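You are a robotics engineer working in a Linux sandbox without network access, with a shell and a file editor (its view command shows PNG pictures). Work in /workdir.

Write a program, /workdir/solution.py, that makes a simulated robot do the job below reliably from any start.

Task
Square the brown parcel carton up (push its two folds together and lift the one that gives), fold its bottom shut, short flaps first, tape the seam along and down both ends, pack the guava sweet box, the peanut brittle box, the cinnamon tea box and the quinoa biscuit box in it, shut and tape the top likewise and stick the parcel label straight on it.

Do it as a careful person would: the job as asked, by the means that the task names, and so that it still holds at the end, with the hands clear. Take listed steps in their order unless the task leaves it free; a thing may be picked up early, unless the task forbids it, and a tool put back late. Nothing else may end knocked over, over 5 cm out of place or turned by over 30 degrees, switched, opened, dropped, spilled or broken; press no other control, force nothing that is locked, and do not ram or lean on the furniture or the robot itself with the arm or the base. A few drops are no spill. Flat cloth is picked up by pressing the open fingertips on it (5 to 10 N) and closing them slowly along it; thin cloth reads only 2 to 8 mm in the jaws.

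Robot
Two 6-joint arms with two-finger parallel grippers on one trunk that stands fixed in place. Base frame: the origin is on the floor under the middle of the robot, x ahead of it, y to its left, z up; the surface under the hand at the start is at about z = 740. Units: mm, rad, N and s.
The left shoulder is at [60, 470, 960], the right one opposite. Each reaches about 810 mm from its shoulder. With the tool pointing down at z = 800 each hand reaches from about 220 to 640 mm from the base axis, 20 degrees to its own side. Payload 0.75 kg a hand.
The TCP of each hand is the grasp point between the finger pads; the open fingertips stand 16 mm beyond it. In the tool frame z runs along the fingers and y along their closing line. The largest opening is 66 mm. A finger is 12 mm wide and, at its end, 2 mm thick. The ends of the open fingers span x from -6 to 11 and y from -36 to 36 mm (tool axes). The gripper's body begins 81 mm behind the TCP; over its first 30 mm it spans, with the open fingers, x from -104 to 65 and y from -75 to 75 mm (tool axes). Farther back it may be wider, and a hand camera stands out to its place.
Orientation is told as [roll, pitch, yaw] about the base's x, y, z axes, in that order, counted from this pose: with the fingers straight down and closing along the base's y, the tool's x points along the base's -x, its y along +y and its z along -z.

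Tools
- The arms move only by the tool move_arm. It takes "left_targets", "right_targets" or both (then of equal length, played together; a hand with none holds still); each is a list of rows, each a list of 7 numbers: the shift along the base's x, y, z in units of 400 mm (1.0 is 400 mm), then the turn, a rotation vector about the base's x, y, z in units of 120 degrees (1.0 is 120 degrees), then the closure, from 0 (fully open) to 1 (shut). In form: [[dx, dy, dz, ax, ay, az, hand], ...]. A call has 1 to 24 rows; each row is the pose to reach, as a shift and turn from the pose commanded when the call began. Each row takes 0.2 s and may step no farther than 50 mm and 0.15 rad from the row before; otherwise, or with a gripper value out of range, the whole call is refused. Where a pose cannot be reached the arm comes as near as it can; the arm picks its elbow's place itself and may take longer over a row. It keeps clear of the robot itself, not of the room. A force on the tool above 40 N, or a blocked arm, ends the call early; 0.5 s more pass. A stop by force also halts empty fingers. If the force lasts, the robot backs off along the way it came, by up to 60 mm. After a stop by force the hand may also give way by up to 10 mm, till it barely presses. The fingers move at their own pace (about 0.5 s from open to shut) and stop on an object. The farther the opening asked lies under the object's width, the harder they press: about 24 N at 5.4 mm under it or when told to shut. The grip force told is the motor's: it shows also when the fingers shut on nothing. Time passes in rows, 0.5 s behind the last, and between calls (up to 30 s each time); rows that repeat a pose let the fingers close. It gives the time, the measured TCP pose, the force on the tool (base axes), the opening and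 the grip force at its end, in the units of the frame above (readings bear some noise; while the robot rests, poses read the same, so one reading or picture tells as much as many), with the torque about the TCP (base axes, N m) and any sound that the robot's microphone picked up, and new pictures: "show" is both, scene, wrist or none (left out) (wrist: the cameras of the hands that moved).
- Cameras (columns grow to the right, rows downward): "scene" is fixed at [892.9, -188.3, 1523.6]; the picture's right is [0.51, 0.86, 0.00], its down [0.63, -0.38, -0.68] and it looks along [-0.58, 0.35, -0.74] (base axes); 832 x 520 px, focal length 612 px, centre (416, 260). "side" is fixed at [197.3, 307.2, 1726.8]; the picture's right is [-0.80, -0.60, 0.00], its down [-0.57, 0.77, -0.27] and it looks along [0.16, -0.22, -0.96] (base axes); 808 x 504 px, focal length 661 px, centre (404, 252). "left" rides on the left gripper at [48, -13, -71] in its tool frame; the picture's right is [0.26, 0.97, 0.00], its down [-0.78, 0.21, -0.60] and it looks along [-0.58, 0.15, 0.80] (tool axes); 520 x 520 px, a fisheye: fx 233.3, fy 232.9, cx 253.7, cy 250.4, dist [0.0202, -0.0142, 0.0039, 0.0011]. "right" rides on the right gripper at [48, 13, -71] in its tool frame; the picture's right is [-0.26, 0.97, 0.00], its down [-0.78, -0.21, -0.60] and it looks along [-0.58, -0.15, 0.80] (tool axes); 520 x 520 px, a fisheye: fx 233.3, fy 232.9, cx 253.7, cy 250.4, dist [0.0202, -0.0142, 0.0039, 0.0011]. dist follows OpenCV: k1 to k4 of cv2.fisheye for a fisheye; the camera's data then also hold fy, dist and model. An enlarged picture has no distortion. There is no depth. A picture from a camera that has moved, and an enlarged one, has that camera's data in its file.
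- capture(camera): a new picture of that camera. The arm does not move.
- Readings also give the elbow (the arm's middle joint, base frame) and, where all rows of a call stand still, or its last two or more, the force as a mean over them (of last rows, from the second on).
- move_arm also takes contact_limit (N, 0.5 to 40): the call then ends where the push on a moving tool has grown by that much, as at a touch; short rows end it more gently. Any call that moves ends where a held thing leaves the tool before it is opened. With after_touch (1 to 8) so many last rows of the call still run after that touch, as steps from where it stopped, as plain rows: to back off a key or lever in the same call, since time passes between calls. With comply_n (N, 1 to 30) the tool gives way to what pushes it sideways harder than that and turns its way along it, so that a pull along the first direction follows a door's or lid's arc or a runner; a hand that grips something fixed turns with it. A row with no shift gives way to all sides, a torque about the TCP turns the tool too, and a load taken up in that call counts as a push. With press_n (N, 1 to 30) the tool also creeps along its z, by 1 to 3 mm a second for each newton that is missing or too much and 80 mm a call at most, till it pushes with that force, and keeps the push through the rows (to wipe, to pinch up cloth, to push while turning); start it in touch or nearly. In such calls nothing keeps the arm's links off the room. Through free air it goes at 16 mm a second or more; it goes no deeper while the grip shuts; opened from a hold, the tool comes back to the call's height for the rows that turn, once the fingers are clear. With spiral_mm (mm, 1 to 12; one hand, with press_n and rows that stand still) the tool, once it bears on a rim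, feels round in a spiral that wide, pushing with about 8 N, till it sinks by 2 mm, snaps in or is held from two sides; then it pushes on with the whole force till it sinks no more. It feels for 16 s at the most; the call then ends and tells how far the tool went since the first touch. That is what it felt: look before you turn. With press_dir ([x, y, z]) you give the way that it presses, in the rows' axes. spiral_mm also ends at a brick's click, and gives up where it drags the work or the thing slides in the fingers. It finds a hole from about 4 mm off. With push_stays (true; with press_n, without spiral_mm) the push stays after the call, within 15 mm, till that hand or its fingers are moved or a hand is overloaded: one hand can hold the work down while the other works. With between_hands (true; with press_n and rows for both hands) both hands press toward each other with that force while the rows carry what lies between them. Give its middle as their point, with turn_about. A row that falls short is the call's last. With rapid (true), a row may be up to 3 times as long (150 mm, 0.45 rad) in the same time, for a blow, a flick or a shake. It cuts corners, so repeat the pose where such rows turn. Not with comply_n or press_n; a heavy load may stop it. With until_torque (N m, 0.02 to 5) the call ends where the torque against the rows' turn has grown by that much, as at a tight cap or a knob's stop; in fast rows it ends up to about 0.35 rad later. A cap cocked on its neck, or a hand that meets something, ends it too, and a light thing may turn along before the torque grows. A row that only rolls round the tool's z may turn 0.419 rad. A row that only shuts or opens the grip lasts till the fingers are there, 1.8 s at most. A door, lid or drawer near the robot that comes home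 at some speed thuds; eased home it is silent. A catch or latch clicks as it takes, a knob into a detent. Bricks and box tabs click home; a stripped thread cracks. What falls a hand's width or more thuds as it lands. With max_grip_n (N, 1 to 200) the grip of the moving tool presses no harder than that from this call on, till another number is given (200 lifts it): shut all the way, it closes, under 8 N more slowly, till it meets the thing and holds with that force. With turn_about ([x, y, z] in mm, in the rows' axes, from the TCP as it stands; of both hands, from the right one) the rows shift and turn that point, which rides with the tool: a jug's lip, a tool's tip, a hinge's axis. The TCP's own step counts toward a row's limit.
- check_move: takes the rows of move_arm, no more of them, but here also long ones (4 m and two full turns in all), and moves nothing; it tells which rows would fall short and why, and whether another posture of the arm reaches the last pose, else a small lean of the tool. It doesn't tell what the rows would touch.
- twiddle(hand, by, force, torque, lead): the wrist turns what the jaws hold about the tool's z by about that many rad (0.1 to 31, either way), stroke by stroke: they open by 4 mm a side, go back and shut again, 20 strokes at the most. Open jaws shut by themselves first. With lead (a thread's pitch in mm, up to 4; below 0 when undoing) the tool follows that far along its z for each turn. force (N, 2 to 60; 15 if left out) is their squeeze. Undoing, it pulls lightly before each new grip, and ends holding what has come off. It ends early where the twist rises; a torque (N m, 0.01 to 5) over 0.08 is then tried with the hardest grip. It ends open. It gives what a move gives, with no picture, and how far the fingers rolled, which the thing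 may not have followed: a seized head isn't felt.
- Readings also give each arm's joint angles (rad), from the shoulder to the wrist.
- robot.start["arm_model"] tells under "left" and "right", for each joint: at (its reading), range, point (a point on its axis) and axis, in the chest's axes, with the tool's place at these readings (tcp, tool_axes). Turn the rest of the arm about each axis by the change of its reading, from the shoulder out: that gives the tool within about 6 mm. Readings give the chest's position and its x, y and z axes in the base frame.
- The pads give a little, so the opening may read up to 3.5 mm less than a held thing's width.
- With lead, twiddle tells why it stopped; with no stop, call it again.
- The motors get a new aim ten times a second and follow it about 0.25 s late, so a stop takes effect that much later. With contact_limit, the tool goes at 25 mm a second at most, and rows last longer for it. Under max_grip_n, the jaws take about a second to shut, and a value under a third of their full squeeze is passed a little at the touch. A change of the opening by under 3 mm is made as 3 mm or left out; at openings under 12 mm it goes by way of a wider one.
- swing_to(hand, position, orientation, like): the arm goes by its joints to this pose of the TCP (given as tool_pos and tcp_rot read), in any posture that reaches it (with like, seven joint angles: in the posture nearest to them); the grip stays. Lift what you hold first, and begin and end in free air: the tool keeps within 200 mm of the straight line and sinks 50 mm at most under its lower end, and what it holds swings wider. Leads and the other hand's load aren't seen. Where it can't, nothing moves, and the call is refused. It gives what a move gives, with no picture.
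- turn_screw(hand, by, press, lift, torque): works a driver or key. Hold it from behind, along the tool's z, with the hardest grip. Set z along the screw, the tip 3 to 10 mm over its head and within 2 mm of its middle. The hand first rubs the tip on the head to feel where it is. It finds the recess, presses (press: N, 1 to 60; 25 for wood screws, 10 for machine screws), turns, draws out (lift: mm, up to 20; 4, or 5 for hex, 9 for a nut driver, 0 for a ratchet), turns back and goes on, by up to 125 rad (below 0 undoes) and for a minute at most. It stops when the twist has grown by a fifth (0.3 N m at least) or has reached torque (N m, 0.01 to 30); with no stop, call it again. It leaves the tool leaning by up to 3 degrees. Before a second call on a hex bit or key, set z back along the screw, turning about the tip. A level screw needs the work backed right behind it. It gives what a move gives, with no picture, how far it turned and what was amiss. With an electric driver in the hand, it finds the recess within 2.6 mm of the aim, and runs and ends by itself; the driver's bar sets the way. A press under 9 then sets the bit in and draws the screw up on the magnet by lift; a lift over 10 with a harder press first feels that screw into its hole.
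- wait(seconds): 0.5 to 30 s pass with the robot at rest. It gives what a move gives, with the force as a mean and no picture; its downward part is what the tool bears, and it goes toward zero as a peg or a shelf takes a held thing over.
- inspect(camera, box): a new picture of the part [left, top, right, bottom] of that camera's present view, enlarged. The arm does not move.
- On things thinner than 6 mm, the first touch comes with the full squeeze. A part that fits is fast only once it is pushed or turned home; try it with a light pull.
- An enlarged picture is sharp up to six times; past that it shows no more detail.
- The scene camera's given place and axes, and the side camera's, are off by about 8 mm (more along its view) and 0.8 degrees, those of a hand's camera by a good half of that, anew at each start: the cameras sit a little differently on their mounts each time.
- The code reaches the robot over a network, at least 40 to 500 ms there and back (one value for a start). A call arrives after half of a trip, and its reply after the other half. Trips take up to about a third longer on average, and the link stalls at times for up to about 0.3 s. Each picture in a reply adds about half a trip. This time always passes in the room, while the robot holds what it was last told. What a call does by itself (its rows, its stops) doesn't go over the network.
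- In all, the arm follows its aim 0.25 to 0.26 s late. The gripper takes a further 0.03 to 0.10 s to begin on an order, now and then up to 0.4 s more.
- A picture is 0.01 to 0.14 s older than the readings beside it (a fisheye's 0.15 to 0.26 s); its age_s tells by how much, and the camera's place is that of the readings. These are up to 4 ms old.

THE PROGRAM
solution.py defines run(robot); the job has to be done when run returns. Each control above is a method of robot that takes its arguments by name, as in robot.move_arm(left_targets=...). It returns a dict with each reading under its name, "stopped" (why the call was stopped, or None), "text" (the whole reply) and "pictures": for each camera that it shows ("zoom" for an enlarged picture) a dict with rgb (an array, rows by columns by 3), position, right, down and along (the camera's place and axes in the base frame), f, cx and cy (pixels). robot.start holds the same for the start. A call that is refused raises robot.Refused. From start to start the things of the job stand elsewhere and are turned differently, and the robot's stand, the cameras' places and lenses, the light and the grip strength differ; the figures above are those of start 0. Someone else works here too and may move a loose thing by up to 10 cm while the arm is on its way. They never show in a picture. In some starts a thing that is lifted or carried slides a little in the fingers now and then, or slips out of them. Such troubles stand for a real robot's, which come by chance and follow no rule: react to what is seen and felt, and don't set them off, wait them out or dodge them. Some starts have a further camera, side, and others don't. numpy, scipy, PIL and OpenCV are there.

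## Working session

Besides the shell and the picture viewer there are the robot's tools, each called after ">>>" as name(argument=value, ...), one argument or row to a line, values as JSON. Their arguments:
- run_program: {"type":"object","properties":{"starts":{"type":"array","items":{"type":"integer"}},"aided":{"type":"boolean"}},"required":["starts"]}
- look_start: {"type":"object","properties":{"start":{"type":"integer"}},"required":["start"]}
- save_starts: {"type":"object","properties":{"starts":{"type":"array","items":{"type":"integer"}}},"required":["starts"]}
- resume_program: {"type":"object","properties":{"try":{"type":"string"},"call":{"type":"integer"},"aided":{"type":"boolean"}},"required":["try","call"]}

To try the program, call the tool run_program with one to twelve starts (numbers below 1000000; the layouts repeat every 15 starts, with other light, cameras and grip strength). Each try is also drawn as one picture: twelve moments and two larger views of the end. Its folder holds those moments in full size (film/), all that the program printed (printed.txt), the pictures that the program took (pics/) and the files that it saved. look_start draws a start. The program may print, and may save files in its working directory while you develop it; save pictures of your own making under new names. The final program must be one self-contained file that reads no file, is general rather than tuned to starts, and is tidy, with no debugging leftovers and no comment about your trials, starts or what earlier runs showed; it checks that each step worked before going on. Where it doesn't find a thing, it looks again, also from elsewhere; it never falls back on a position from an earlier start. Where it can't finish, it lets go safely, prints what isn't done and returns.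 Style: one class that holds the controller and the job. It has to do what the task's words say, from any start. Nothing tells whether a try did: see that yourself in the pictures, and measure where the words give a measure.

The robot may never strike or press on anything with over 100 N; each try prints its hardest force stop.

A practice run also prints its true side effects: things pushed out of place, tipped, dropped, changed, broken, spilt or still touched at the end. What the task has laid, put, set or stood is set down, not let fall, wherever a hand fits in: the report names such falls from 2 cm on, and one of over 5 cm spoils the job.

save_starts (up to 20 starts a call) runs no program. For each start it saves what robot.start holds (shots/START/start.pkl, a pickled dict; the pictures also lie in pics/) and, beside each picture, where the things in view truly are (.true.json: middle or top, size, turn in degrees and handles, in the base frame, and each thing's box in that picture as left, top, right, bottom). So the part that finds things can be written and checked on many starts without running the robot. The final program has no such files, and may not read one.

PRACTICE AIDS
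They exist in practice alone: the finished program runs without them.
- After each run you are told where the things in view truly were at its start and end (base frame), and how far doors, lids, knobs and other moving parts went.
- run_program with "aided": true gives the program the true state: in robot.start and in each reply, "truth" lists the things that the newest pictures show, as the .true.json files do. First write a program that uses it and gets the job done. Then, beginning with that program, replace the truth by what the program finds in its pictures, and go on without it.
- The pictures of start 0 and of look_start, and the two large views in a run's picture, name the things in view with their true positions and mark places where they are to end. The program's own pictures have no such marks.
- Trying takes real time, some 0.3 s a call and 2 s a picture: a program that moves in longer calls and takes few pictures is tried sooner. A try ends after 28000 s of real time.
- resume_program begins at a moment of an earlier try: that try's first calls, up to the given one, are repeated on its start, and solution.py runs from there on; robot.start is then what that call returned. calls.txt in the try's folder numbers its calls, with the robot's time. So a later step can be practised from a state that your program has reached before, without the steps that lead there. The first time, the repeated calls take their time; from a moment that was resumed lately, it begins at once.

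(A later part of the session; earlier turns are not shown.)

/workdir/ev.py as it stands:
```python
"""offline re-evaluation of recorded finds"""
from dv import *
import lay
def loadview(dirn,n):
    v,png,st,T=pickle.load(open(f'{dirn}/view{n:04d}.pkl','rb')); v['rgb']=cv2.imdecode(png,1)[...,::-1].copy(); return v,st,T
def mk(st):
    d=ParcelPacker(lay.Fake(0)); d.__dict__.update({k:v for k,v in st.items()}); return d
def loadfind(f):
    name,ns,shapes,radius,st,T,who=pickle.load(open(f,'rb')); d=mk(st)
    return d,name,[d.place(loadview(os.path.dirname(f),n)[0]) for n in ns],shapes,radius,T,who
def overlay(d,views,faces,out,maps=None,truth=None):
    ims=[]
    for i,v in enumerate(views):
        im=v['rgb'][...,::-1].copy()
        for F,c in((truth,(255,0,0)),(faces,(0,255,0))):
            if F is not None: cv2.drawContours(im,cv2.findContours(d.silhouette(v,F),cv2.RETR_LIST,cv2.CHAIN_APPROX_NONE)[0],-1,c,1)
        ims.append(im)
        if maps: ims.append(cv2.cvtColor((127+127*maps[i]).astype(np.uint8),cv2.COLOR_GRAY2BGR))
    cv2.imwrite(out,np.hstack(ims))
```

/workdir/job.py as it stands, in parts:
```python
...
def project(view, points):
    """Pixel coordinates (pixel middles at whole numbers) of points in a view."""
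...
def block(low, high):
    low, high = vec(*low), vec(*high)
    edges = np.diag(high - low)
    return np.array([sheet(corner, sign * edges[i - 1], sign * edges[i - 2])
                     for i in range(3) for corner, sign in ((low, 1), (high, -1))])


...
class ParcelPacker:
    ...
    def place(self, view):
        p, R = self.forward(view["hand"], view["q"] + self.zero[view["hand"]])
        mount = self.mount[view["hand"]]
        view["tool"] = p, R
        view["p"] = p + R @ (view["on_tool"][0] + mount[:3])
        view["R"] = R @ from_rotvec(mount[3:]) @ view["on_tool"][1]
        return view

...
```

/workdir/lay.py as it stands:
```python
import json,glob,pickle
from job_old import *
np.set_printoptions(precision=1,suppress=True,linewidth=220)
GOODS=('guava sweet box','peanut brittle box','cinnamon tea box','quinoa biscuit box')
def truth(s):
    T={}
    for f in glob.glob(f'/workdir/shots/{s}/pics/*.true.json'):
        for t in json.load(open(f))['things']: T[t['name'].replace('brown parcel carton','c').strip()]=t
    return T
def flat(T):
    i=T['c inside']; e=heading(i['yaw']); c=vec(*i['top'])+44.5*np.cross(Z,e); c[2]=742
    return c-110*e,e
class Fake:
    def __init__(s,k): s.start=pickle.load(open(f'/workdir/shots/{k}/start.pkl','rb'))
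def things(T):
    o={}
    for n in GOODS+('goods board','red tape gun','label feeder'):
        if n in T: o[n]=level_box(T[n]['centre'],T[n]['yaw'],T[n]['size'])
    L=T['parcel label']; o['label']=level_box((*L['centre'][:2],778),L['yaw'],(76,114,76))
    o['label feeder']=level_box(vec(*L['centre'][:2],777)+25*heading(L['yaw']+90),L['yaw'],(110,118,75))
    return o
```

>>> run_program(
  starts=[0,5,8,11],
  aided=true,
)

```text
start 0: the program ran to its end; ended at 180 s after 68 calls; force stops 0; side effects: none; picture: runs/056_start0/film.png
truly, at the start (base frame, mm): guava sweet box middle [348.0, -59.0, 768.0], turned -92.0 degrees; brown parcel carton inside top [374.0, 258.0, 818.0], turned -56.0 degrees; peanut brittle box middle [344.0, -171.0, 766.0], turned -92.0 degrees; cinnamon tea box middle [434.0, -62.0, 769.0], turned -92.0 degrees; quinoa biscuit box middle [430.0, -174.0, 767.0], turned -92.0 degrees; parcel label middle [548.0, -21.0, 815.0], turned -96.0 degrees; brown parcel carton left top flap middle [462.0, 359.0, 748.0], turned to 0.0 degrees (shut 90.0, open 0.0); brown parcel carton left wall middle [391.0, 312.0, 748.0], turned to 2.0 degrees (shut 90.0, open 0.0); brown parcel carton front top flap middle [485.0, 332.0, 742.0], turned to 0.0 degrees (shut 90.0, open 0.0); goods board middle [389.0, -116.0, 744.0], turned -92.0 degrees; brown parcel carton left bottom flap middle [321.0, 265.0, 748.0], turned to 0.0 degrees (shut 90.0, open 0.0); brown parcel carton front bottom flap middle [337.0, 234.0, 742.0], turned to 0.0 degrees (shut 90.0, open 0.0); brown parcel carton back top flap middle [568.0, 207.0, 751.0], turned to 0.0 degrees (shut 90.0, open 0.0); brown parcel carton back wall middle [494.0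, 158.0, 751.0], turned to 178.0 degrees (shut 90.0, open 0.0); red tape gun middle [452.0, 592.0, 769.0], turned -2.0 degrees; brown parcel carton back bottom flap middle [420.0, 109.0, 751.0], turned to 0.0 degrees (shut 90.0, open 0.0)
truly, at the end (base frame, mm): guava sweet box middle [351.0, -82.0, 768.0], turned -86.0 degrees; brown parcel carton inside top [362.0, 232.0, 818.0], turned -84.0 degrees; peanut brittle box middle [358.0, -194.0, 766.0], turned -86.0 degrees; cinnamon tea box middle [436.0, -77.0, 769.0], turned -86.0 degrees; quinoa biscuit box middle [444.0, -189.0, 767.0], turned -86.0 degrees; parcel label middle [560.0, -61.0, 815.0], turned -80.0 degrees; brown parcel carton back bottom flap middle [335.0, 78.0, 755.0], turned to 0.3 degrees (shut 90.0, open 0.0); brown parcel carton back wall middle [423.0, 88.0, 756.0], turned to 176.2 degrees (shut 90.0, open 0.0); brown parcel carton right bottom flap middle [343.0, 44.0, 747.0], turned to 0.1 degrees (shut 90.0, open 0.0); brown parcel carton right wall middle [427.0, 53.0, 747.0], turned to 3.8 degrees (shut 90.0, open 0.0); brown parcel carton back top flap middle [512.0, 98.0, 755.0], turned to 0.5 degrees (shut 90.0, open 0.0); brown parcel carton front bottom flap middle [318.0, 227.0, 742.0], turned to 0.2 degrees (shut 90.0, open 0.0); brown parcel carton left bottom flap middle [318.0, 263.0, 751.0], turned to 0.2 degrees (shut 90.0, open 0.0); brown parcel carton left wall middle [403.0, 272.0, 751.0], turned to 3.8 degrees (shut 90.0, open 0.0); brown parcel carton right top flap middle [512.0, 63.0, 747.0], turned to -0.1 degrees (shut 90.0, open 0.0); brown parcel carton left top flap middle [487.0, 282.0, 751.0], turned to 0.0 degrees (shut 90.0, open 0.0)
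truly, parts that move: brown parcel carton left top flap turns from 90 (shut) to 0 (open) degrees: 0 at the start, 0 to 0 on the way, 0 at the end; brown parcel carton left wall turns from 90 (shut) to 0 (open) degrees: 2 at the start, 2 to 44.5 on the way, 3.8 at the end; brown parcel carton front top flap turns from 90 (shut) to 0 (open) degrees: 0 at the start, 0 to 0.1 on the way, 0.1 at the end; brown parcel carton left bottom flap turns from 90 (shut) to 0 (open) degrees: 0 at the start, 0 to 0.4 on the way, 0.2 at the end; brown parcel carton front bottom flap turns from 90 (shut) to 0 (open) degrees: 0 at the start, 0 to 0.2 on the way, 0.2 at the end; brown parcel carton back top flap turns from 90 (shut) to 0 (open) degrees: 0 at the start, -0.1 to 2.6 on the way, 0.5 at the end; brown parcel carton back wall turns from 90 (shut) to 0 (open) degrees: 178 at the start, 135.5 to 178 on the way, 176.2 at the end; brown parcel carton back bottom flap turns from 90 (shut) to 0 (open) degrees: 0 at the start, 0 to 0.4 on the way, 0.3 at the end
  68 TROUBLE the right hand has no room for its next move [('square', 929), ('slide', 951), ('choose', 578)]
  68 FAILED square the carton 
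  68 END stage 1 t=178

start 5: the program ran to its end; ended at 164 s after 75 calls; force stops 0; side effects: parcel right is still touched; parcel back is still touched; parcel left is still touched; picture: runs/056_start5/film.png
truly, at the start (base frame, mm): guava sweet box middle [405.0, -127.0, 768.0], turned 81.0 degrees; brown parcel carton inside top [388.0, 371.0, 818.0], turned -73.0 degrees; peanut brittle box middle [423.0, -16.0, 766.0], turned 81.0 degrees; cinnamon tea box middle [320.0, -113.0, 769.0], turned 81.0 degrees; quinoa biscuit box middle [338.0, -3.0, 767.0], turned 81.0 degrees; parcel label middle [544.0, 32.0, 815.0], turned -77.0 degrees; goods board middle [371.0, -65.0, 744.0], turned 81.0 degrees; brown parcel carton right bottom flap middle [404.0, 183.0, 744.0], turned to -0.0 degrees (shut 90.0, open 0.0); brown parcel carton back bottom flap middle [390.0, 215.0, 751.0], turned to 0.0 degrees (shut 90.0, open 0.0); brown parcel carton left bottom flap middle [339.0, 393.0, 748.0], turned to 0.0 degrees (shut 90.0, open 0.0); brown parcel carton front bottom flap middle [345.0, 358.0, 742.0], turned to 0.0 degrees (shut 90.0, open 0.0); label feeder middle [569.0, 38.0, 777.0], turned -77.0 degrees; brown parcel carton left wall middle [420.0, 418.0, 748.0], turned to 2.0 degrees (shut 90.0, open 0.0); brown parcel carton right wall middle [485.0, 208.0, 744.0], turned to 2.0 degrees (shut 90.0, open 0.0); brown parcel carton back wall middle [475.0, 241.0, 751.0], turned to 178.0 degrees (shut 90.0, open 0.0); brown parcel carton left top flap middle [501.0, 443.0, 748.0], turned to 0.0 degrees (shut 90.0, open 0.0)
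truly, at the end (base frame, mm): brown parcel carton middle [447.0, 374.0, 783.0], turned -93.0 degrees; guava sweet box middle [405.0, -127.0, 768.0], turned 81.0 degrees; brown parcel carton inside top [404.0, 405.0, 854.0], turned -93.0 degrees; peanut brittle box middle [423.0, -16.0, 766.0], turned 81.0 degrees; cinnamon tea box middle [320.0, -113.0, 769.0], turned 81.0 degrees; quinoa biscuit box middle [338.0, -3.0, 767.0], turned 81.0 degrees; parcel label middle [544.0, 32.0, 815.0], turned -77.0 degrees; brown parcel carton left wall middle [449.0, 409.0, 776.0], turned to 2.0 degrees (shut 90.0, open 0.0); brown parcel carton right wall middle [439.0, 203.0, 855.0], turned to 2.0 degrees (shut 90.0, open 0.0); brown parcel carton left top flap middle [533.0, 405.0, 776.0], turned to 0.0 degrees (shut 90.0, open 0.0); brown parcel carton left bottom flap middle [364.0, 412.0, 776.0], turned to 0.0 degrees (shut 90.0, open 0.0); brown parcel carton right bottom flap middle [354.0, 207.0, 855.0], turned to 0.0 degrees (shut 90.0, open 0.0); brown parcel carton back wall middle [441.0, 238.0, 848.0], turned to 178.0 degrees (shut 90.0, open 0.0); brown parcel carton right top flap middle [524.0, 200.0, 855.0], turned to 0.0 degrees (shut 90.0, open 0.0); brown parcel carton front top flap middle [536.0, 370.0, 783.0], turned to 0.1 degrees (shut 90.0, open 0.0); brown parcel carton front bottom flap middle [358.0, 378.0, 783.0], turned to 0.0 degrees (shut 90.0, open 0.0)
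truly, parts that move: brown parcel carton right bottom flap turns from 90 (shut) to 0 (open) degrees: -0 at the start, -0 to -0 on the way, 0 at the end; brown parcel carton back bottom flap turns from 90 (shut) to 0 (open) degrees: 0 at the start, 0 to 0 on the way, 0 at the end; brown parcel carton left bottom flap turns from 90 (shut) to 0 (open) degrees: 0 at the start, 0 to 0 on the way, 0 at the end; brown parcel carton front bottom flap turns from 90 (shut) to 0 (open) degrees: 0 at the start, 0 to 0 on the way, 0 at the end; brown parcel carton left wall turns from 90 (shut) to 0 (open) degrees: 2 at the start, 2 to 2 on the way, 2 at the end; brown parcel carton right wall turns from 90 (shut) to 0 (open) degrees: 2 at the start, 2 to 2 on the way, 2 at the end; brown parcel carton back wall turns from 90 (shut) to 0 (open) degrees: 178 at the start, 178 to 178 on the way, 178 at the end; brown parcel carton left top flap turns from 90 (shut) to 0 (open) degrees: 0 at the start, 0 to 0 on the way, 0 at the end
  38 TROUBLE the carton has moved [('square', 929), ('slide', 956), ('confirm', 856)]
  46 TROUBLE the carton has moved [('square', 929), ('slide', 956), ('confirm', 856)]
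  75 !! stopped in row 12 (left hand): the arm was blocked (hand on something outside); the commanded pose is now the measured one
  75 TROUBLE a move was cut short (stopped in row 12 (left hand): the arm was blocked (hand on something outside); the commanded pose is now the measured one) [('square', 931), ('push_folds', 991), ('
  75 FAILED square the carton 
  75 END stage 1 t=164

start 8: the program ran to its end; ended at 317 s after 127 calls; force stops 0; side effects: none; picture: runs/056_start8/film.png
truly, at the start (base frame, mm): brown parcel carton middle [523.0, 269.0, 742.0], turned -120.0 degrees; guava sweet box middle [429.0, -81.0, 768.0], turned -111.0 degrees; brown parcel carton inside top [484.0, 291.0, 818.0], turned -120.0 degrees; peanut brittle box middle [389.0, -186.0, 766.0], turned -111.0 degrees; cinnamon tea box middle [509.0, -112.0, 769.0], turned -111.0 degrees; quinoa biscuit box middle [469.0, -217.0, 767.0], turned -111.0 degrees; parcel label middle [646.0, -82.0, 815.0], turned -88.0 degrees; brown parcel carton back bottom flap middle [371.0, 183.0, 751.0], turned to 0.0 degrees (shut 90.0, open 0.0); brown parcel carton right bottom flap middle [357.0, 151.0, 744.0], turned to -0.0 degrees (shut 90.0, open 0.0); brown parcel carton back wall middle [448.0, 139.0, 751.0], turned to 178.0 degrees (shut 90.0, open 0.0); brown parcel carton right wall middle [431.0, 108.0, 744.0], turned to 2.0 degrees (shut 90.0, open 0.0); brown parcel carton front bottom flap middle [446.0, 313.0, 742.0], turned to 0.0 degrees (shut 90.0, open 0.0); goods board middle [449.0, -149.0, 744.0], turned -111.0 degrees; brown parcel carton left bottom flap middle [466.0, 342.0, 748.0], turned to 0.0 degrees (shut 90.0, open 0.0); brown parcel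 carton back top flap middle [526.0, 95.0, 751.0], turned to 0.0 degrees (shut 90.0, open 0.0); brown parcel carton left wall middle [540.0, 299.0, 748.0], turned to 2.0 degrees (shut 90.0, open 0.0)
truly, at the end (base frame, mm): brown parcel carton middle [336.0, 296.0, 866.0], turned -106.0 degrees; guava sweet box middle [429.0, -81.0, 768.0], turned -111.0 degrees; brown parcel carton inside top [410.0, 275.0, 911.0], turned -106.0 degrees; peanut brittle box middle [389.0, -186.0, 766.0], turned -111.0 degrees; cinnamon tea box middle [509.0, -112.0, 769.0], turned -111.0 degrees; quinoa biscuit box middle [469.0, -217.0, 767.0], turned -111.0 degrees; parcel label middle [646.0, -82.0, 815.0], turned -88.0 degrees; brown parcel carton left bottom flap middle [429.0, 347.0, 930.0], turned to 64.7 degrees (shut 90.0, open 0.0); brown parcel carton front bottom flap middle [335.0, 297.0, 955.0], turned to -1.4 degrees (shut 90.0, open 0.0); brown parcel carton back bottom flap middle [482.0, 248.0, 955.0], turned to 0.2 degrees (shut 90.0, open 0.0); brown parcel carton right bottom flap middle [387.0, 189.0, 942.0], turned to 42.0 degrees (shut 90.0, open 0.0); brown parcel carton left wall middle [440.0, 380.0, 866.0], turned to 87.4 degrees (shut 90.0, open 0.0); brown parcel carton back wall middle [482.0, 248.0, 866.0], turned to 92.6 degrees (shut 90.0, open 0.0); brown parcel carton right wall middle [379.0, 165.0, 866.0], turned to 87.4 degrees (shut 90.0, open 0.0); brown parcel carton left top flap middle [440.0, 380.0, 782.0], turned to -0.0 degrees (shut 90.0, open 0.0); brown parcel carton front top flap middle [337.0, 296.0, 778.0], turned to 0.4 degrees (shut 90.0, open 0.0)
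truly, parts that move: brown parcel carton back bottom flap turns from 90 (shut) to 0 (open) degrees: 0 at the start, -1.7 to 2 on the way, 0.2 at the end; brown parcel carton right bottom flap turns from 90 (shut) to 0 (open) degrees: -0 at the start, -0 to 83.4 on the way, 42 at the end; brown parcel carton back wall turns from 90 (shut) to 0 (open) degrees: 178 at the start, 45 to 178 on the way, 92.6 at the end; brown parcel carton right wall turns from 90 (shut) to 0 (open) degrees: 2 at the start, 2 to 135 on the way, 87.4 at the end; brown parcel carton front bottom flap turns from 90 (shut) to 0 (open) degrees: 0 at the start, -1.6 to 0 on the way, -1.4 at the end; brown parcel carton left bottom flap turns from 90 (shut) to 0 (open) degrees: 0 at the start, 0 to 111.9 on the way, 64.7 at the end; brown parcel carton back top flap turns from 90 (shut) to 0 (open) degrees: 0 at the start, -0.4 to 7.1 on the way, 6.2 at the end; brown parcel carton left wall turns from 90 (shut) to 0 (open) degrees: 2 at the start, 2 to 135 on the way, 87.4 at the end
 127 FAILED crease the bottom's left flap it does not come out right
 127 END stage 4 t=317

start 11: the program ran to its end; ended at 273 s after 120 calls; force stops 1, the hardest at 45 N; side effects: none; picture: runs/056_start11/film.png
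truly, at the start (base frame, mm): brown parcel carton middle [372.0, 294.0, 742.0], turned -88.0 degrees; guava sweet box middle [328.0, -54.0, 768.0], turned -89.0 degrees; brown parcel carton inside top [328.0, 292.0, 818.0], turned -88.0 degrees; peanut brittle box middle [331.0, -166.0, 766.0], turned -89.0 degrees; cinnamon tea box middle [414.0, -52.0, 769.0], turned -89.0 degrees; quinoa biscuit box middle [417.0, -164.0, 767.0], turned -89.0 degrees; parcel label middle [533.0, -31.0, 815.0], turned -110.0 degrees; brown parcel carton left top flap middle [456.0, 332.0, 748.0], turned to 0.0 degrees (shut 90.0, open 0.0); brown parcel carton left wall middle [371.0, 329.0, 748.0], turned to 2.0 degrees (shut 90.0, open 0.0); brown parcel carton front top flap middle [461.0, 297.0, 742.0], turned to 0.0 degrees (shut 90.0, open 0.0); goods board middle [373.0, -109.0, 744.0], turned -89.0 degrees; brown parcel carton left bottom flap middle [286.0, 326.0, 748.0], turned to 0.0 degrees (shut 90.0, open 0.0); brown parcel carton back bottom flap middle [289.0, 141.0, 751.0], turned to 0.0 degrees (shut 90.0, open 0.0); brown parcel carton front bottom flap middle [283.0, 291.0, 742.0], turned to 0.0 degrees (shut 90.0, open 0.0); brown parcel carton back wall middle [378.0, 144.0, 751.0], turned to 178.0 degrees (shut 90.0, open 0.0); brown parcel carton back top flap middle [466.0, 147.0, 751.0], turned to 0.0 degrees (shut 90.0, open 0.0)
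truly, at the end (base frame, mm): brown parcel carton middle [422.0, 271.0, 742.0], turned -86.0 degrees; guava sweet box middle [328.0, -54.0, 768.0], turned -89.0 degrees; brown parcel carton inside top [378.0, 268.0, 818.0], turned -86.0 degrees; peanut brittle box middle [331.0, -166.0, 766.0], turned -89.0 degrees; cinnamon tea box middle [414.0, -51.0, 769.0], turned -88.0 degrees; quinoa biscuit box middle [417.0, -164.0, 767.0], turned -89.0 degrees; parcel label middle [535.0, -40.0, 815.0], turned -109.0 degrees; brown parcel carton left wall middle [420.0, 306.0, 748.0], turned to 2.0 degrees (shut 90.0, open 0.0); brown parcel carton back wall middle [432.0, 122.0, 751.0], turned to 178.0 degrees (shut 90.0, open 0.0); brown parcel carton left top flap middle [505.0, 312.0, 748.0], turned to 0.0 degrees (shut 90.0, open 0.0); brown parcel carton left bottom flap middle [335.0, 301.0, 749.0], turned to -1.0 degrees (shut 90.0, open 0.0); brown parcel carton back bottom flap middle [343.0, 116.0, 751.0], turned to -0.2 degrees (shut 90.0, open 0.0); brown parcel carton front top flap middle [511.0, 277.0, 742.0], turned to 0.1 degrees (shut 90.0, open 0.0); brown parcel carton front bottom flap middle [334.0, 266.0, 742.0], turned to 0.2 degrees (shut 90.0, open 0.0); brown parcel carton back top flap middle [520.0, 127.0, 751.0], turned to 0.0 degrees (shut 90.0, open 0.0); red tape gun middle [458.0, 601.0, 769.0], turned -14.0 degrees
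truly, parts that move: brown parcel carton left top flap turns from 90 (shut) to 0 (open) degrees: 0 at the start, 0 to 0 on the way, 0 at the end; brown parcel carton left wall turns from 90 (shut) to 0 (open) degrees: 2 at the start, 2 to 2 on the way, 2 at the end; brown parcel carton front top flap turns from 90 (shut) to 0 (open) degrees: 0 at the start, 0 to 0.1 on the way, 0.1 at the end; brown parcel carton left bottom flap turns from 90 (shut) to 0 (open) degrees: 0 at the start, -1.3 to 0 on the way, -1 at the end; brown parcel carton back bottom flap turns from 90 (shut) to 0 (open) degrees: 0 at the start, -0.2 to 0.5 on the way, -0.2 at the end; brown parcel carton front bottom flap turns from 90 (shut) to 0 (open) degrees: 0 at the start, 0 to 0.2 on the way, 0.2 at the end; brown parcel carton back wall turns from 90 (shut) to 0 (open) degrees: 178 at the start, 178 to 178 on the way, 178 at the end; brown parcel carton back top flap turns from 90 (shut) to 0 (open) degrees: 0 at the start, -0.1 to 0 on the way, 0 at the end
  49 TROUBLE the carton has moved [('square', 929), ('slide', 956), ('confirm', 856)]
  57 TROUBLE the carton has moved [('square', 929), ('slide', 956), ('confirm', 856)]
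  65 TROUBLE the carton has moved [('square', 929), ('slide', 956), ('confirm', 856)]
  73 TROUBLE the carton has moved [('square', 929), ('slide', 956), ('confirm', 856)]
  81 TROUBLE the carton has moved [('square', 929), ('slide', 956), ('confirm', 856)]
 120 !! stopped in row 13 (left hand): the force on the tool passed its limit at 45 N (the readings are from after the stop); the commanded pose is now the measured one
 120 TROUBLE a move was cut short (stopped in row 13 (left hand): the force on the tool passed its limit at 45 N (the readings are from after the stop); the commanded pose is now the measured one) [('
 120 FAILED square the carton 
 120 END stage 1 t=273
```

```bash
cd /workdir/runs && for s in 0 5 11; do echo "--- $s"; sed -n '9,$p' 056_start$s/log.txt | cut -c1-190; done; echo --- 8;  sed -n '9,$p' 056_start8/log.txt | cut -c1-190
```

```text
--- 0
  30 == 1 square the carton t=48/95
  34   loca carton 0 [453.8 222.2  33.9] moved [-0.8  2.  -0.1] err [1.3 1.7 0.1] q75 s99 wall 2/2 b:0,?,0,0 t:0,?,0,?
  38   conf carton 0 [456.5 220.2  33.6] moved [ 2.8 -2.  -0.2] err [ 4.  -0.3 -0.2] q61 s95 wall 2/2 b:0,-0,0,0 t:0,?,?,?
  46   loca carton 0 [420.2 248.2   5. ] moved [0.2 3.2 0. ] err [0.4 1.1 0.2] q83 s99 wall 2/2 b:0,-0,0,0 t:0,0,?,-0
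  50   conf carton 0 [419.2 247.2   5.8] moved [-1.  -1.   0.8] err [-0.6  0.1  0.9] q66 s98 wall 2/2 b:0,-0,?,? t:0,0,?,-0
  68   loca carton 0 [417.2 161.8   7. ] moved [ -5.2 -61.5   2. ] err [ 2.2 -0.8  0.6] q88 s99 wall 4/4 b:0,0,0,0 t:0,-0,0,0
  68 TROUBLE the right hand has no room for its next move [('square', 929), ('slide', 951), ('choose', 578)]
  68 FAILED square the carton 
  68 END stage 1 t=178
--- 5
  30 == 1 square the carton t=36/90
  34   loca carton 0 [448.8 312.8  18. ] moved [-3.  -0.8  0.8] err [-3.6 -0.2  0.7] q80 s99 wall 2/2 b:0,-0,0,0 t:0,-0,?,0
  38   conf carton 0 [454.  310.8  16.5] moved [ 5.2 -2.  -1.5] err [ 1.6 -2.2 -0.7] q64 s97 wall 2/2 b:0,-0,0,0 t:?,?,?,?
  38 TROUBLE the carton has moved [('square', 929), ('slide', 956), ('confirm', 856)]
  42   loca carton 0 [449.2 313.2  18. ] moved [-4.8  2.5  1.5] err [-3.2  0.3  0.8] q82 s99 wall ?/2 b:0,-0,0,0 t:?,-0,?,0
  46   conf carton 0 [453.8 310.   16.5] moved [ 4.5 -3.2 -1.5] err [ 1.3 -3.  -0.7] q63 s97 wall 2/2 b:0,-0,0,0 t:?,?,?,?
  46 TROUBLE the carton has moved [('square', 929), ('slide', 956), ('confirm', 856)]
  50   loca carton 0 [449.8 312.5  17.9] moved [-4.   2.5  1.4] err [-2.7 -0.5  0.7] q82 s99 wall ?/2 b:0,-0,0,0 t:?,-0,?,0
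  54   conf carton 0 [453.2 309.8  16.9] moved [ 3.5 -2.8 -1. ] err [ 0.8 -3.2 -0.3] q66 s97 wall 2/2 b:0,-0,0,0 t:?,?,?,?
  62   loca carton 0 [413. 311. -12.] moved [-7.  6.  3.] err [-2.9  1.3  0.1] q79 s99 wall 2/2 b:0,0,0,0 t:?,0,?,0
  66   conf carton 0 [413.5 309.  -11.4] moved [ 0.5 -2.   0.6] err [-2.4 -0.8  0.7] q57 s99 wall 2/2 b:0,0,?,0 t:0,0,?,0
  75 !! stopped in row 12 (left hand): the arm was blocked (hand on something outside); the commanded pose is now the measured one
  75 TROUBLE a move was cut short (stopped in row 12 (left hand): the arm was blocked (hand on something outside); the commanded pose is now the measured one) [('square', 931), ('push_folds'
  75 FAILED square the carton 
  75 END stage 1 t=164
--- 11
  30 == 1 square the carton t=41/92
  34   loca carton 0 [373.8 216.    2.4] moved [-0.5 -0.8  0.1] err [-1.2 -3.   0.3] q77 s98 wall 2/2 b:0,-0,0,0 t:?,-0,?,0
  38   conf carton 0 [372.  217.    0.6] moved [-1.8  1.  -1.8] err [-3.  -1.9 -1.5] q65 s97 wall 2/2 b:0,-0,0,0 t:0,?,?,?
  45   loca carton 0 [421.2 260.5   6.5] moved [1.2 0.5 1.5] err [-0.1 -1.2  0.8] q80 s98 wall 2/2 b:-1,-0,-0,0 t:0,0,?,0
  49   conf carton 0 [421.2 260.5   4. ] moved [ 0.   0.  -2.5] err [-0.1 -1.2 -1.7] q58 s97 wall 2/2 b:-1,-0,-0,0 t:0,?,?,0
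  49 TROUBLE the carton has moved [('square', 929), ('slide', 956), ('confirm', 856)]
  53   loca carton 0 [420.5 259.8   6.2] moved [-0.8 -0.8  2.2] err [-0.8 -1.9  0.6] q78 s90 wall 2/2 b:-1,-0,-0,0 t:0,?,?,0
  57   conf carton 0 [422.  261.    4.2] moved [ 1.5  1.2 -2. ] err [ 0.6 -0.7 -1.4] q58 s97 wall 2/2 b:-1,-0,-0,0 t:0,?,?,?
  57 TROUBLE the carton has moved [('square', 929), ('slide', 956), ('confirm', 856)]
  61   loca carton 0 [420.  261.    6.2] moved [-2.  0.  2.] err [-1.3 -0.7  0.6] q78 s98 wall 2/2 b:-1,-0,-0,0 t:0,?,?,0
  65   conf carton 0 [420.5 260.5   3.8] moved [ 0.5 -0.5 -2.5] err [-0.9 -1.2 -1.9] q60 s97 wall 2/2 b:-1,-0,-0,0 t:0,?,?,?
  65 TROUBLE the carton has moved [('square', 929), ('slide', 956), ('confirm', 856)]
  69   loca carton 0 [420.5 260.2   6.4] moved [ 0.  -0.2  2.6] err [-0.8 -1.4  0.7] q78 s98 wall 2/2 b:-1,-0,-0,0 t:0,?,?,0
  73   conf carton 0 [419.5 261.    3.8] moved [-1.   0.8 -2.6] err [-1.9 -0.7 -1.9] q60 s97 wall 2/2 b:-1,-0,-0,0 t:0,?,?,?
  73 TROUBLE the carton has moved [('square', 929), ('slide', 956), ('confirm', 856)]
  77   loca carton 0 [420.5 259.5   6. ] moved [ 1.  -1.5  2.2] err [-0.8 -2.2  0.3] q77 s98 wall 2/2 b:-1,-0,-0,0 t:0,?,?,0
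  81   conf carton 0 [420.  260.8   3.5] moved [-0.5  1.2 -2.5] err [-1.4 -0.9 -2.2] q60 s97 wall 2/2 b:-1,-0,-0,0 t:0,?,?,?
  81 TROUBLE the carton has moved [('square', 929), ('slide', 956), ('confirm', 856)]
  85   loca carton 0 [420.  259.5   6. ] moved [ 0.  -1.2  2.5] err [-1.3 -2.2  0.3] q78 s98 wall 2/2 b:-1,-0,-0,0 t:0,?,?,0
  89   conf carton 0 [420.  260.5   4. ] moved [ 0.  1. -2.] err [-1.4 -1.2 -1.7] q59 s97 wall 2/2 b:-1,-0,-0,0 t:0,?,?,?
  96   loca carton 0 [420.5 243.8   9.8] moved [  0.5 -16.2   4.8] err [-1.1 -2.2  0.4] q77 s98 wall 2/2 b:-1,0,-0,0 t:0,?,0,0
 100   conf carton 0 [424.  245.8   9. ] moved [ 3.5  2.  -0.8] err [ 2.3 -0.3 -0.3] q63 s96 wall 2/? b:-1,?,-0,0 t:0,?,?,0
 107   loca carton 0 [421.  260.2   5. ] moved [1.  0.2 0. ] err [-0.9 -1.2  0.2] q77 s98 wall 2/2 b:-1,-0,-0,0 t:0,?,0,0
 111   conf carton 0 [419.8 260.2   5.1] moved [-1.2  0.   0.1] err [-2.2 -1.2  0.3] q69 s99 wall 2/2 b:-1,-0,?,? t:0,0,?,0
 120 !! stopped in row 13 (left hand): the force on the tool passed its limit at 45 N (the readings are from after the stop); the commanded pose is now the measured one
 120 TROUBLE a move was cut short (stopped in row 13 (left hand): the force on the tool passed its limit at 45 N (the readings are from after the stop); the commanded pose is now the measure
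 120 FAILED square the carton 
 120 END stage 1 t=273
--- 8
  30 == 1 square the carton t=45/95
  34   loca carton 0 [487.  204.8 -29.8] moved [0.8 0.  0. ] err [1.4 0.9 0.1] q75 s98 wall 2/2 b:0,-0,0,0 t:?,-0,?,0
  38   conf carton 0 [487.2 200.8 -29.5] moved [ 0.2 -4.   0.2] err [ 1.7 -3.1  0.3] q63 s97 wall 2/2 b:0,-0,0,0 t:0,-0,?,0
  46   loca carton 0 [439.5 185.5 -13.5] moved [-0.5  0.5  1.5] err [-0.9  0.1  0.7] q76 s98 wall 2/2 b:0,-0,0,0 t:?,-0,?,0
  50   conf carton 0 [436.5 185.5 -14. ] moved [-3.   0.  -0.5] err [-3.9  0.1  0.2] q65 s98 wall 2/2 b:0,-0,?,0 t:0,-0,?,0
  68   loca carton 5 [428.4 153.7 -13.5] moved [-5.2 -7.5  0. ] err [1.1 3.2 0.3] q77 s98 wall 87/87 b:0,-0,0,0 t:0,-0,?,0
  68 == 2 stand it bottom up t=171/223
  72   loca carton 0 [428.2 153.9 -13.5] moved [-0.2  0.2  0. ] err [0.9 3.3 0.3] q75 s98 wall 87/87 b:0,-0,?,0 t:0,-0,?,0
  76   conf carton 0 [427.7 148.2 -13.5] moved [-0.5 -5.8  0. ] err [ 0.4 -2.3  0.2] q63 s99 wall 87/87 b:0,-0,0,0 t:0,?,?,0
  88   loca carton 1 [410.8 254.2 -12.9] moved [-4.2 -3.8 -0.9] err [ 0.8 -0.2 -0.7] q66 s97 wall 86/86 b:0,-0,0,-0 t:?,-0,0,?
  88 == 3 fold the bottom's short flaps t=220/269
  92   loca carton 0 [410.8 254.8 -12.9] moved [0.  0.5 0. ] err [ 0.8  0.3 -0.7] q65 s97 wall 86/86 b:0,-0,0,-0 t:?,-0,0,?
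 103   loca carton 1 [411.  258.5 -13.1] moved [ 0.2  3.8 -0.2] err [ 1.   0.7 -0.3] q68 s97 wall 87/87 b:42,42,-2,-2 t:?,-0,1,?
 103 == 4 crease the bottom's left flap t=258/302
 107   loca carton 0 [411.5 258.2 -13.5] moved [ 0.5 -0.2 -0.4] err [ 1.5  0.5 -0.6] q66 s97 wall 87/87 b:42,42,-2,-2 t:?,-0,1,?
 115   loca carton 0 [411.5 262.8 -14.2] moved [ 0.   4.5 -0.8] err [ 0.1  0.  -0.1] q65 s97 wall 87/87 b:60,42,-2,0 t:?,0,0,?
 123   loca carton 0 [410.8 267.8 -15. ] moved [-0.8  5.  -0.8] err [ 0.7  0.8 -0. ] q65 s98 wall 87/87 b:63,42,-2,0 t:?,0,1,?
 127 FAILED crease the bottom's left flap it does not come out right
 127 END stage 4 t=317
```

```bash
cd /workdir/runs && for s in 0 5 11 8; do echo "--- $s"; grep -E "slide|push_folds|settle" 056_start$s/moves.txt | sed 's/  */ /g; s/\[ /[/g' | cut -c1-210; done
```

```text
--- 0
39 slide 957 | l [-93.4 195.9 11.2] lag [1.6 1. 0.7] F [-1.2 1.9 2. ] w 0.0 | r [-95.1 -195.4 11.9] lag [-0.1 -0.4 -1.5] F [-7.2 -3.1 2.9] w 0.0 
40 slide 958 | l [-53.4 218.1 3.4] lag [1.8 -2.2 0.9] F [-2. 5.9 1.3] w 0.0 | r [-138.8 -144.8 7.9] lag [4.4 -5.2 2.3] F [6.9 -2.3 -2.7] w 0.0 
41 slide 958 | l [-1.3 253.6 4.5] lag [3.6 0.2 -0. ] F [0.4 -0.1 -3.5] w 0.0 | r [-193.7 -86. 4.9] lag [-1.6 0.3 -2.5] F [6.9 5. -4. ] w 0.0 
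42 slide 959 | l [-2.1 256.6 72.9] lag [1.8 1.4 0.4] F [-0.2 0. -4.5] w 0.0 | r [-192.9 -88.8 73.5] lag [0.3 -0.8 -2. ] F [6.8 4.7 -4.1] w 0.0 
51 push_folds 982 | l [2.3 196. 11.3] lag [2.3 0.1 2.2] F [-2.5 -0.5 1.8] w 0.0 | r [-0.9 -197. 10.9] lag [-0.8 -0.9 -5.7] F [-5.7 -5. 2.1] w 0.0 
52 push_folds 983 | l [3.9 195. 2.2] lag [3.7 1.1 1.3] F [-2.9 -0. 3. ] w 0.0 | r [1.7 -191.3 7.8] lag [1.6 2.6 -0.8] F [-2.3 -3.4 3.5] w 0.0 
53 settle 629 | r [1.3 -191.4 7.4] lag [1.2 2.5 -1.2] F [4.1 3.8 3.5] w 0.0 
54 settle 629 | r [0.2 -191.4 7.7] lag [0.2 2.5 -0.9] F [10. 8.2 2.7] w 0.0 
55 settle 629 | r [-1.2 -193.5 7.3] lag [-1.2 0.5 -1.3] F [7.4 7.2 0.4] w 0.0 
56 push_folds 985 | l [1.9 184.8 1.3] lag [1.8 0.9 0.3] F [2.5 1.7 -1.4] w 0.0 | r [-1. -186.2 14.5] lag [-0.9 -2.1 5.9] F [-7.6 -7.4 1.5] w 0.0 
57 push_folds 987 | l [-7.1 161. 2.6] lag [-6.4 -24.1 1.4] F [1.7 0.9 -1.9] w 0.0 | r [-38.7 -151.4 44.2] lag [-38. 34.4 11.7] F [8.3 8. -3.4] w 0.0 
58 push_folds 988 | l [-2.7 149.1 2.3] lag [-2.5 -8.5 1.2] F [1.8 0.4 1.3] w 0.0 | r [-17.1 -163.7 111.9] lag [-16.8 8.7 1.3] F [8.4 6.8 -2.7] w 0.0 
59 push_folds 991 | l [5.9 101.2 12.5] lag [5.4 15.2 -1.1] F [1.7 11.6 -5.4] w 0.0 | r [-11. -133.6 154.9] lag [-10.7 3.5 -0.8] F [-6.3 -5. 1.4] w 0.0 
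60 push_folds 991 | l [6.9 72.5 110.7] lag [6.5 11. 5.1] F [-4.7 13. 2.4] w 0.0 | r [-16.9 -128.9 154.3] lag [-16.5 8.2 -1.5] F [-2.4 -2.6 0.3] w 0.0 
61 push_folds 991 | l [13.2 31.9 171.8] lag [12.5 21.2 1.3] F [2.8 15.3 -1. ] w 0.0 | r [-12.2 -131.7 159.5] lag [-11.8 5.3 3.6] F [-6.9 -8.2 4.6] w 0.0 
62 push_folds 993 | l [6.2 83.1 90.2] lag [5.8 13.6 2.2] F [-1.1 13.4 8. ] w 0.0 | r [-12.2 -130.9 158.2] lag [-11.9 6.2 2.4] F [-2.5 -1.3 2.5] w 0.0 
63 push_folds 993 | l [6. 99.5 3.1] lag [5.6 12.6 2.2] F [-8.6 11.7 9.8] w 0.0 | r [-7.8 -134.9 155.9] lag [-7.6 2.2 0.1] F [-5.7 -3.7 1.6] w 0.0 
64 push_folds 994 | l [0. 121.8 50.9] lag [0.1 -0.2 -0.2] F [4.6 -0.9 -4.7] w 0.0 | r [-5. -174.1 207. ] lag [-4.9 -2.1 1.2] F [3.5 4.3 -2.4] w 0.0 
--- 5
55 slide 957 | l [-94. 194.6 10.3] lag [1. -0.4 -0.2] F [-0.7 0.8 3.6] w 0.0 | r [-96.2 -196.5 11.2] lag [-1.1 -1.3 -2.2] F [-8.3 -6.4 2. ] w 0.0 
56 slide 958 | l [-57.3 203.3 2.3] lag [0. -0.9 -0.3] F [-2.8 4.4 1.7] w 0.0 | r [-149.7 -155.7 6.4] lag [3.6 -2.3 0.9] F [8.3 5.4 0.2] w 0.0 
57 slide 958 | l [-5.3 216.1 3.1] lag [-0. -0.3 -1.4] F [-4.3 -0.2 1.8] w 0.0 | r [-215.1 -109.1 8.4] lag [0.6 0.2 0.9] F [6.5 8.5 -3.3] w 0.0 
58 slide 959 | l [-4.1 218.3 72.6] lag [0.1 0.2 0.1] F [-0.6 -0.6 -3.5] w 0.0 | r [-216.1 -111.8 76.9] lag [0.7 -0.7 1.4] F [-0.5 -0.6 -3.8] w 0.0 
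67 push_folds 982 | l [1.9 196.3 9.3] lag [1.9 0.3 0.4] F [-4.9 -3.5 5.4] w 0.0 | r [0.3 -196.5 15.5] lag [0.3 -0.5 -1. ] F [1.1 0. 2.2] w 0.0 
68 push_folds 983 | l [5.4 197.3 7.7] lag [5.2 3.2 6.8] F [-6.3 -3.1 15.7] w 0.0 | r [0.6 -193.3 10.1] lag [0.5 0.7 1.5] F [-3.8 -10.6 2.2] w 0.0 
69 settle 629 | r [0.4 -192.4 10.3] lag [0.4 1.5 1.6] F [-1.1 -3.7 1.5] w 0.0 
70 settle 629 | r [0.3 -192. 9.1] lag [0.3 1.9 0.5] F [-0.5 -4.3 1.7] w 0.0 
71 settle 629 | r [-0.2 -193.2 7.9] lag [-0.2 0.8 -0.7] F [1.4 3.4 -1.1] w 0.0 
72 push_folds 985 | l [3.9 185.5 5.1] lag [3.8 1.5 4.2] F [3. 1.8 -0.9] w 0.0 | r [0. -188.4 5.2] lag [0. -4.3 -3.3] F [-3.6 -11. 1.7] w 0.0 
73 push_folds 987 | l [3.8 182.8 6.6] lag [3.7 -2.3 5.6] F [3.7 14.8 2.3] w 0.0 | r [-4. -187.2 28.9] lag [-3.9 -1.1 -3.3] F [4.7 1.5 -3.7] w 0.0 
74 push_folds 988 | l [4.8 170.3 9.8] lag [4.3 12.6 8.9] F [3.3 13. 7. ] w 0.0 | r [0.6 -177.7 104.4] lag [0.5 -5.2 -6. ] F [3.3 4.7 -1.8] w 0.0 
75 push_folds 991 | l [6.5 159.6 12.3] lag [0. 0. 0.] F [-2.5 -1.9 2.8] w 0.0 | r [54.8 -168.8 145.8] lag [0. 0. 0.] F [0.3 -2.9 0.1] w 0.0 
--- 11
39 slide 957 | l [-96.5 195.2 10.4] lag [-1.4 0.2 -0.1] F [-1.3 0.3 1.3] w 0.0 | r [-95.1 -195.2 12.4] lag [-0.1 -0.2 -1.1] F [-1.1 0. 1.7] w 0.0 
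40 slide 958 | l [-55.9 231.5 4.6] lag [-0.1 0.1 0.1] F [-1.6 -0.9 -3.3] w 0.0 | r [-38.9 -154.3 6.6] lag [-0.9 1.7 -0.9] F [4.4 9.5 -3.1] w 0.0 
41 slide 959 | l [-56.4 234. 72. ] lag [-0.5 0.6 -0.5] F [-1.2 0.6 -3.4] w 0.0 | r [-39.9 -156.2 75.5] lag [-2. 1.8 0. ] F [1.6 1.5 -3.3] w 0.0 
90 slide 957 | l [-15.5 195.8 10.8] lag [-0.5 0.8 0.3] F [0.6 -0.3 1.3] w 0.0 | r [-12.9 -196.2 14.4] lag [2.1 -1.1 0.9] F [-3.8 -5.6 2.5] w 0.0 
91 slide 958 | l [-13.2 194.7 3.3] lag [-1.6 0. -1.2] F [-0.5 -0.9 -4.3] w 0.0 | r [-17.7 -189.8 10.5] lag [0.6 3.3 3. ] F [6.9 9.8 -3.9] w 0.0 
92 slide 959 | l [-12.2 196.9 72.9] lag [-0.6 0.2 0.4] F [-1. -1. -3.6] w 0.0 | r [-17.5 -192.6 78.4] lag [0.8 2.6 2.9] F [0.9 0.6 -2.9] w 0.0 
101 slide 957 | l [-94.2 195.7 10.3] lag [0.8 0.7 -0.2] F [0.4 0.4 1.7] w 0.0 | r [-92.8 -192.6 15.6] lag [2. 2.2 2. ] F [-0.2 0. 1.3] w 0.0 
102 slide 958 | l [-74.6 217.6 5.3] lag [1.7 0.4 0.8] F [0.5 0.4 -3.4] w 0.0 | r [-108.3 -167.3 7.3] lag [0.1 2. -0.2] F [4.6 10.5 -3.8] w 0.0 
103 slide 959 | l [-75.9 220.2 72.8] lag [0.2 0.9 0.2] F [-0.1 -0.1 -2.6] w 0.0 | r [-108.3 -168.7 77.2] lag [0.2 2.5 1.7] F [0.6 1.1 -4. ] w 0.0 
112 push_folds 982 | l [-0.3 196.6 8.3] lag [-0.3 0.6 -0.6] F [-3.7 -0.6 3. ] w 0.0 | r [5.4 -195.9 31.2] lag [5.1 -0.2 14.6] F [-10.4 -10.9 18. ] w 0.0 
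113 push_folds 983 | l [1.5 195. 0.5] lag [1.5 1. -0.5] F [-4.3 -1.5 4.6] w 0.0 | r [9.3 -191.1 32.4] lag [8.8 2.4 23.6] F [-9.8 -12. 20.7] w 0.0 
114 settle 629 | r [9.4 -190.3 33. ] lag [9. 3.1 24.2] F [-9.9 -12.2 24.8] w 0.0 
115 settle 629 | r [9.8 -190.1 32.8] lag [9.3 3.3 24. ] F [-12.3 -13.2 32.6] w 0.0 
116 settle 629 | r [-10.6 -183.9 5.2] lag [-10.5 10.1 -3.5] F [3.8 3.5 15.8] w 0.0 
117 push_folds 985 | l [2.2 189.5 0.9] lag [2.1 5.6 -0.1] F [2. 4.9 0.4] w 0.0 | r [-8.7 -181.9 4.5] lag [-8.4 2.3 -4.1] F [-9.5 -14.5 20. ] w 0.0 
118 push_folds 987 | l [-4.8 159.8 3.1] lag [-4.2 -25.2 1.9] F [1.2 0.9 0.3] w 0.0 | r [-59.7 -148.4 11.7] lag [-58.5 38. -20.6] F [8.5 10.2 -4.2] w 0.0 
119 push_folds 988 | l [-1.3 149. 0.9] lag [-1.1 -8.6 -0.2] F [2.3 1.4 0.9] w 0.0 | r [-33.2 -159.1 78.2] lag [-32.3 13.8 -32.1] F [7.6 8. -4.2] w 0.0 
120 push_folds 991 | l [3.8 124.9 2.6] lag [0. 0. 0.] F [1.2 0.7 0.6] w 0.0 | r [-24.8 -135.3 115. ] lag [0. 0. 0.] F [1.3 1.1 -1.1] w 0.0 
--- 8
39 slide 957 | l [-15.6 195.4 9.6] lag [-0.5 0.4 -0.9] F [-1.2 0.5 2. ] w 0.0 | r [-15.1 -194.2 15.2] lag [-0.1 0.7 1.6] F [0.1 -5.5 1.6] w 0.0 
40 slide 958 | l [-52.1 171.1 3.1] lag [-0.7 7.2 0.6] F [5.7 10. -1.2] w 0.0 | r [-5. -202.8 6.9] lag [2. 2.3 1.4] F [2.6 3.5 0.2] w 0.0 
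41 slide 958 | l [-94.9 142.6 4.8] lag [0.1 -0.6 0.3] F [-0.4 -0.2 -4.2] w 0.0 | r [3.1 -229.3 9.1] lag [-0.8 2.5 1.6] F [0.7 7.7 -4. ] w 0.0 
42 slide 959 | l [-95.1 144.8 71.7] lag [0.4 -0.3 -0.8] F [0.3 -1.3 -3.5] w 0.0 | r [5.2 -231.3 80.1] lag [0.8 2.4 4.5] F [0.5 0.4 -3.8] w 0.0 
51 push_folds 982 | l [1.7 195.8 10.5] lag [1.6 -0.1 1.4] F [-3.6 -0.7 2.2] w 0.0 | r [0.4 -195.5 17.2] lag [0.4 0.4 0.6] F [-0.2 1.2 2.3] w 0.0 
52 push_folds 983 | l [2. 192.8 1.7] lag [1.9 -1. 0.7] F [-3.4 -0.6 2.5] w 0.0 | r [2.8 -191.1 10.8] lag [2.7 2.8 2.1] F [-1.2 -2.4 1.7] w 0.0 
53 settle 629 | r [1.3 -192.6 8.8] lag [1.2 1.4 0.2] F [1.1 1.6 1.8] w 0.0 
54 settle 629 | r [-1.2 -196. 5.8] lag [-1.2 -1.9 -2.7] F [-1.5 -2.4 1.7] w 0.0 
55 settle 629 | r [-1.8 -195.7 6.1] lag [-1.7 -1.7 -2.5] F [-2.3 -2.6 -0.1] w 0.0 
56 push_folds 985 | l [0.8 184.9 0.9] lag [0.8 1. -0.1] F [6.8 2.7 -4. ] w 0.0 | r [-2.3 -187.6 9.7] lag [-2.1 -3.5 1.1] F [-3. -6. 1.7] w 0.0 
57 push_folds 987 | l [-0.2 183.1 1.7] lag [-0.3 -1.9 0.6] F [4.2 14.5 -1.1] w 0.0 | r [-3.8 -185.5 33.3] lag [-3.7 0.6 1. ] F [4. -7.9 -1.5] w 0.0 
58 push_folds 988 | l [0.7 153. 2. ] lag [0.7 -4.6 1. ] F [5.8 5. -3.4] w 0.0 | r [-4.8 -174.4 109.9] lag [-4.7 -2. -0.7] F [3.9 3.4 -3.4] w 0.0 
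59 push_folds 991 | l [-2. 80.1 13.2] lag [-1.8 -5.9 -0.7] F [6.1 1.2 -6.5] w 0.0 | r [-1.9 -139.7 154.2] lag [-1.8 -2.7 -1.6] F [-2.5 -5.4 2.4] w 0.0 
60 push_folds 991 | l [-2.3 50.4 107. ] lag [-2.2 -11.1 1.3] F [3.6 2.3 -5. ] w 0.0 | r [-6. -137.4 154.5] lag [-5.8 -0.4 -1.3] F [-1. -4.4 0.9] w 0.0 
61 push_folds 991 | l [2.4 19.4 171.9] lag [2.2 8.8 1.2] F [2.1 7.7 -3.4] w 0.0 | r [0.7 -139.3 154.8] lag [0.7 -2.3 -1. ] F [-0.8 -10.7 0.4] w 0.0 
62 push_folds 993 | l [-1.5 61.7 88.8] lag [-1.4 -7.8 0.7] F [0.5 1.2 0.9] w 0.0 | r [-5.3 -136.6 154.9] lag [-5.1 0.4 -1. ] F [-0.4 -1. 1. ] w 0.0 
63 push_folds 993 | l [-0. 81.8 0.9] lag [0.1 -5.1 -0.2] F [-5. 0. 3.4] w 0.0 | r [-6. -136.9 154. ] lag [-5.8 0.2 -1.8] F [-2.6 -3.3 2.5] w 0.0 
64 push_folds 994 | l [-0.2 120.1 50.2] lag [-0.2 -1.9 -0.9] F [5.5 1.3 -4.7] w 0.0 | r [-3.4 -174.1 207.1] lag [-3.3 -2. 1.3] F [4.3 6.2 -3.6] w 0.0 
```

```bash
cd /workdir && ls runs/056_start11/film | head -20; python3 - <<'EOF'
from ev import *
ims=[]
for dn,n in(('runs/056_start11',110),('runs/056_start11',111),('runs/056_start5',65),('runs/056_start5',66)):
    v,st,T=loadview(dn,n); d=mk(st); v=d.place(v); im=v['rgb'][...,::-1].copy()
    for name in('label','gun'):
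        for b in d.things[name]:
            F=block(-b.half,b.half)@b.axes.T+b.centre
            for f in project(v,F): cv2.polylines(im,[np.round(f).astype(np.int32)],True,(0,255,0),1)
    ims.append(im)
cv2.imwrite('/tmp/a.png',np.vstack([np.hstack(ims[:2]),np.hstack(ims[2:])]))
EOF
```

```text
00_0s.png
01_15s.png
02_33s.png
03_71s.png
04_94s.png
05_111s.png
06_137s.png
07_157s.png
08_192s.png
09_214s.png
10_258s.png
11_273s.png
```

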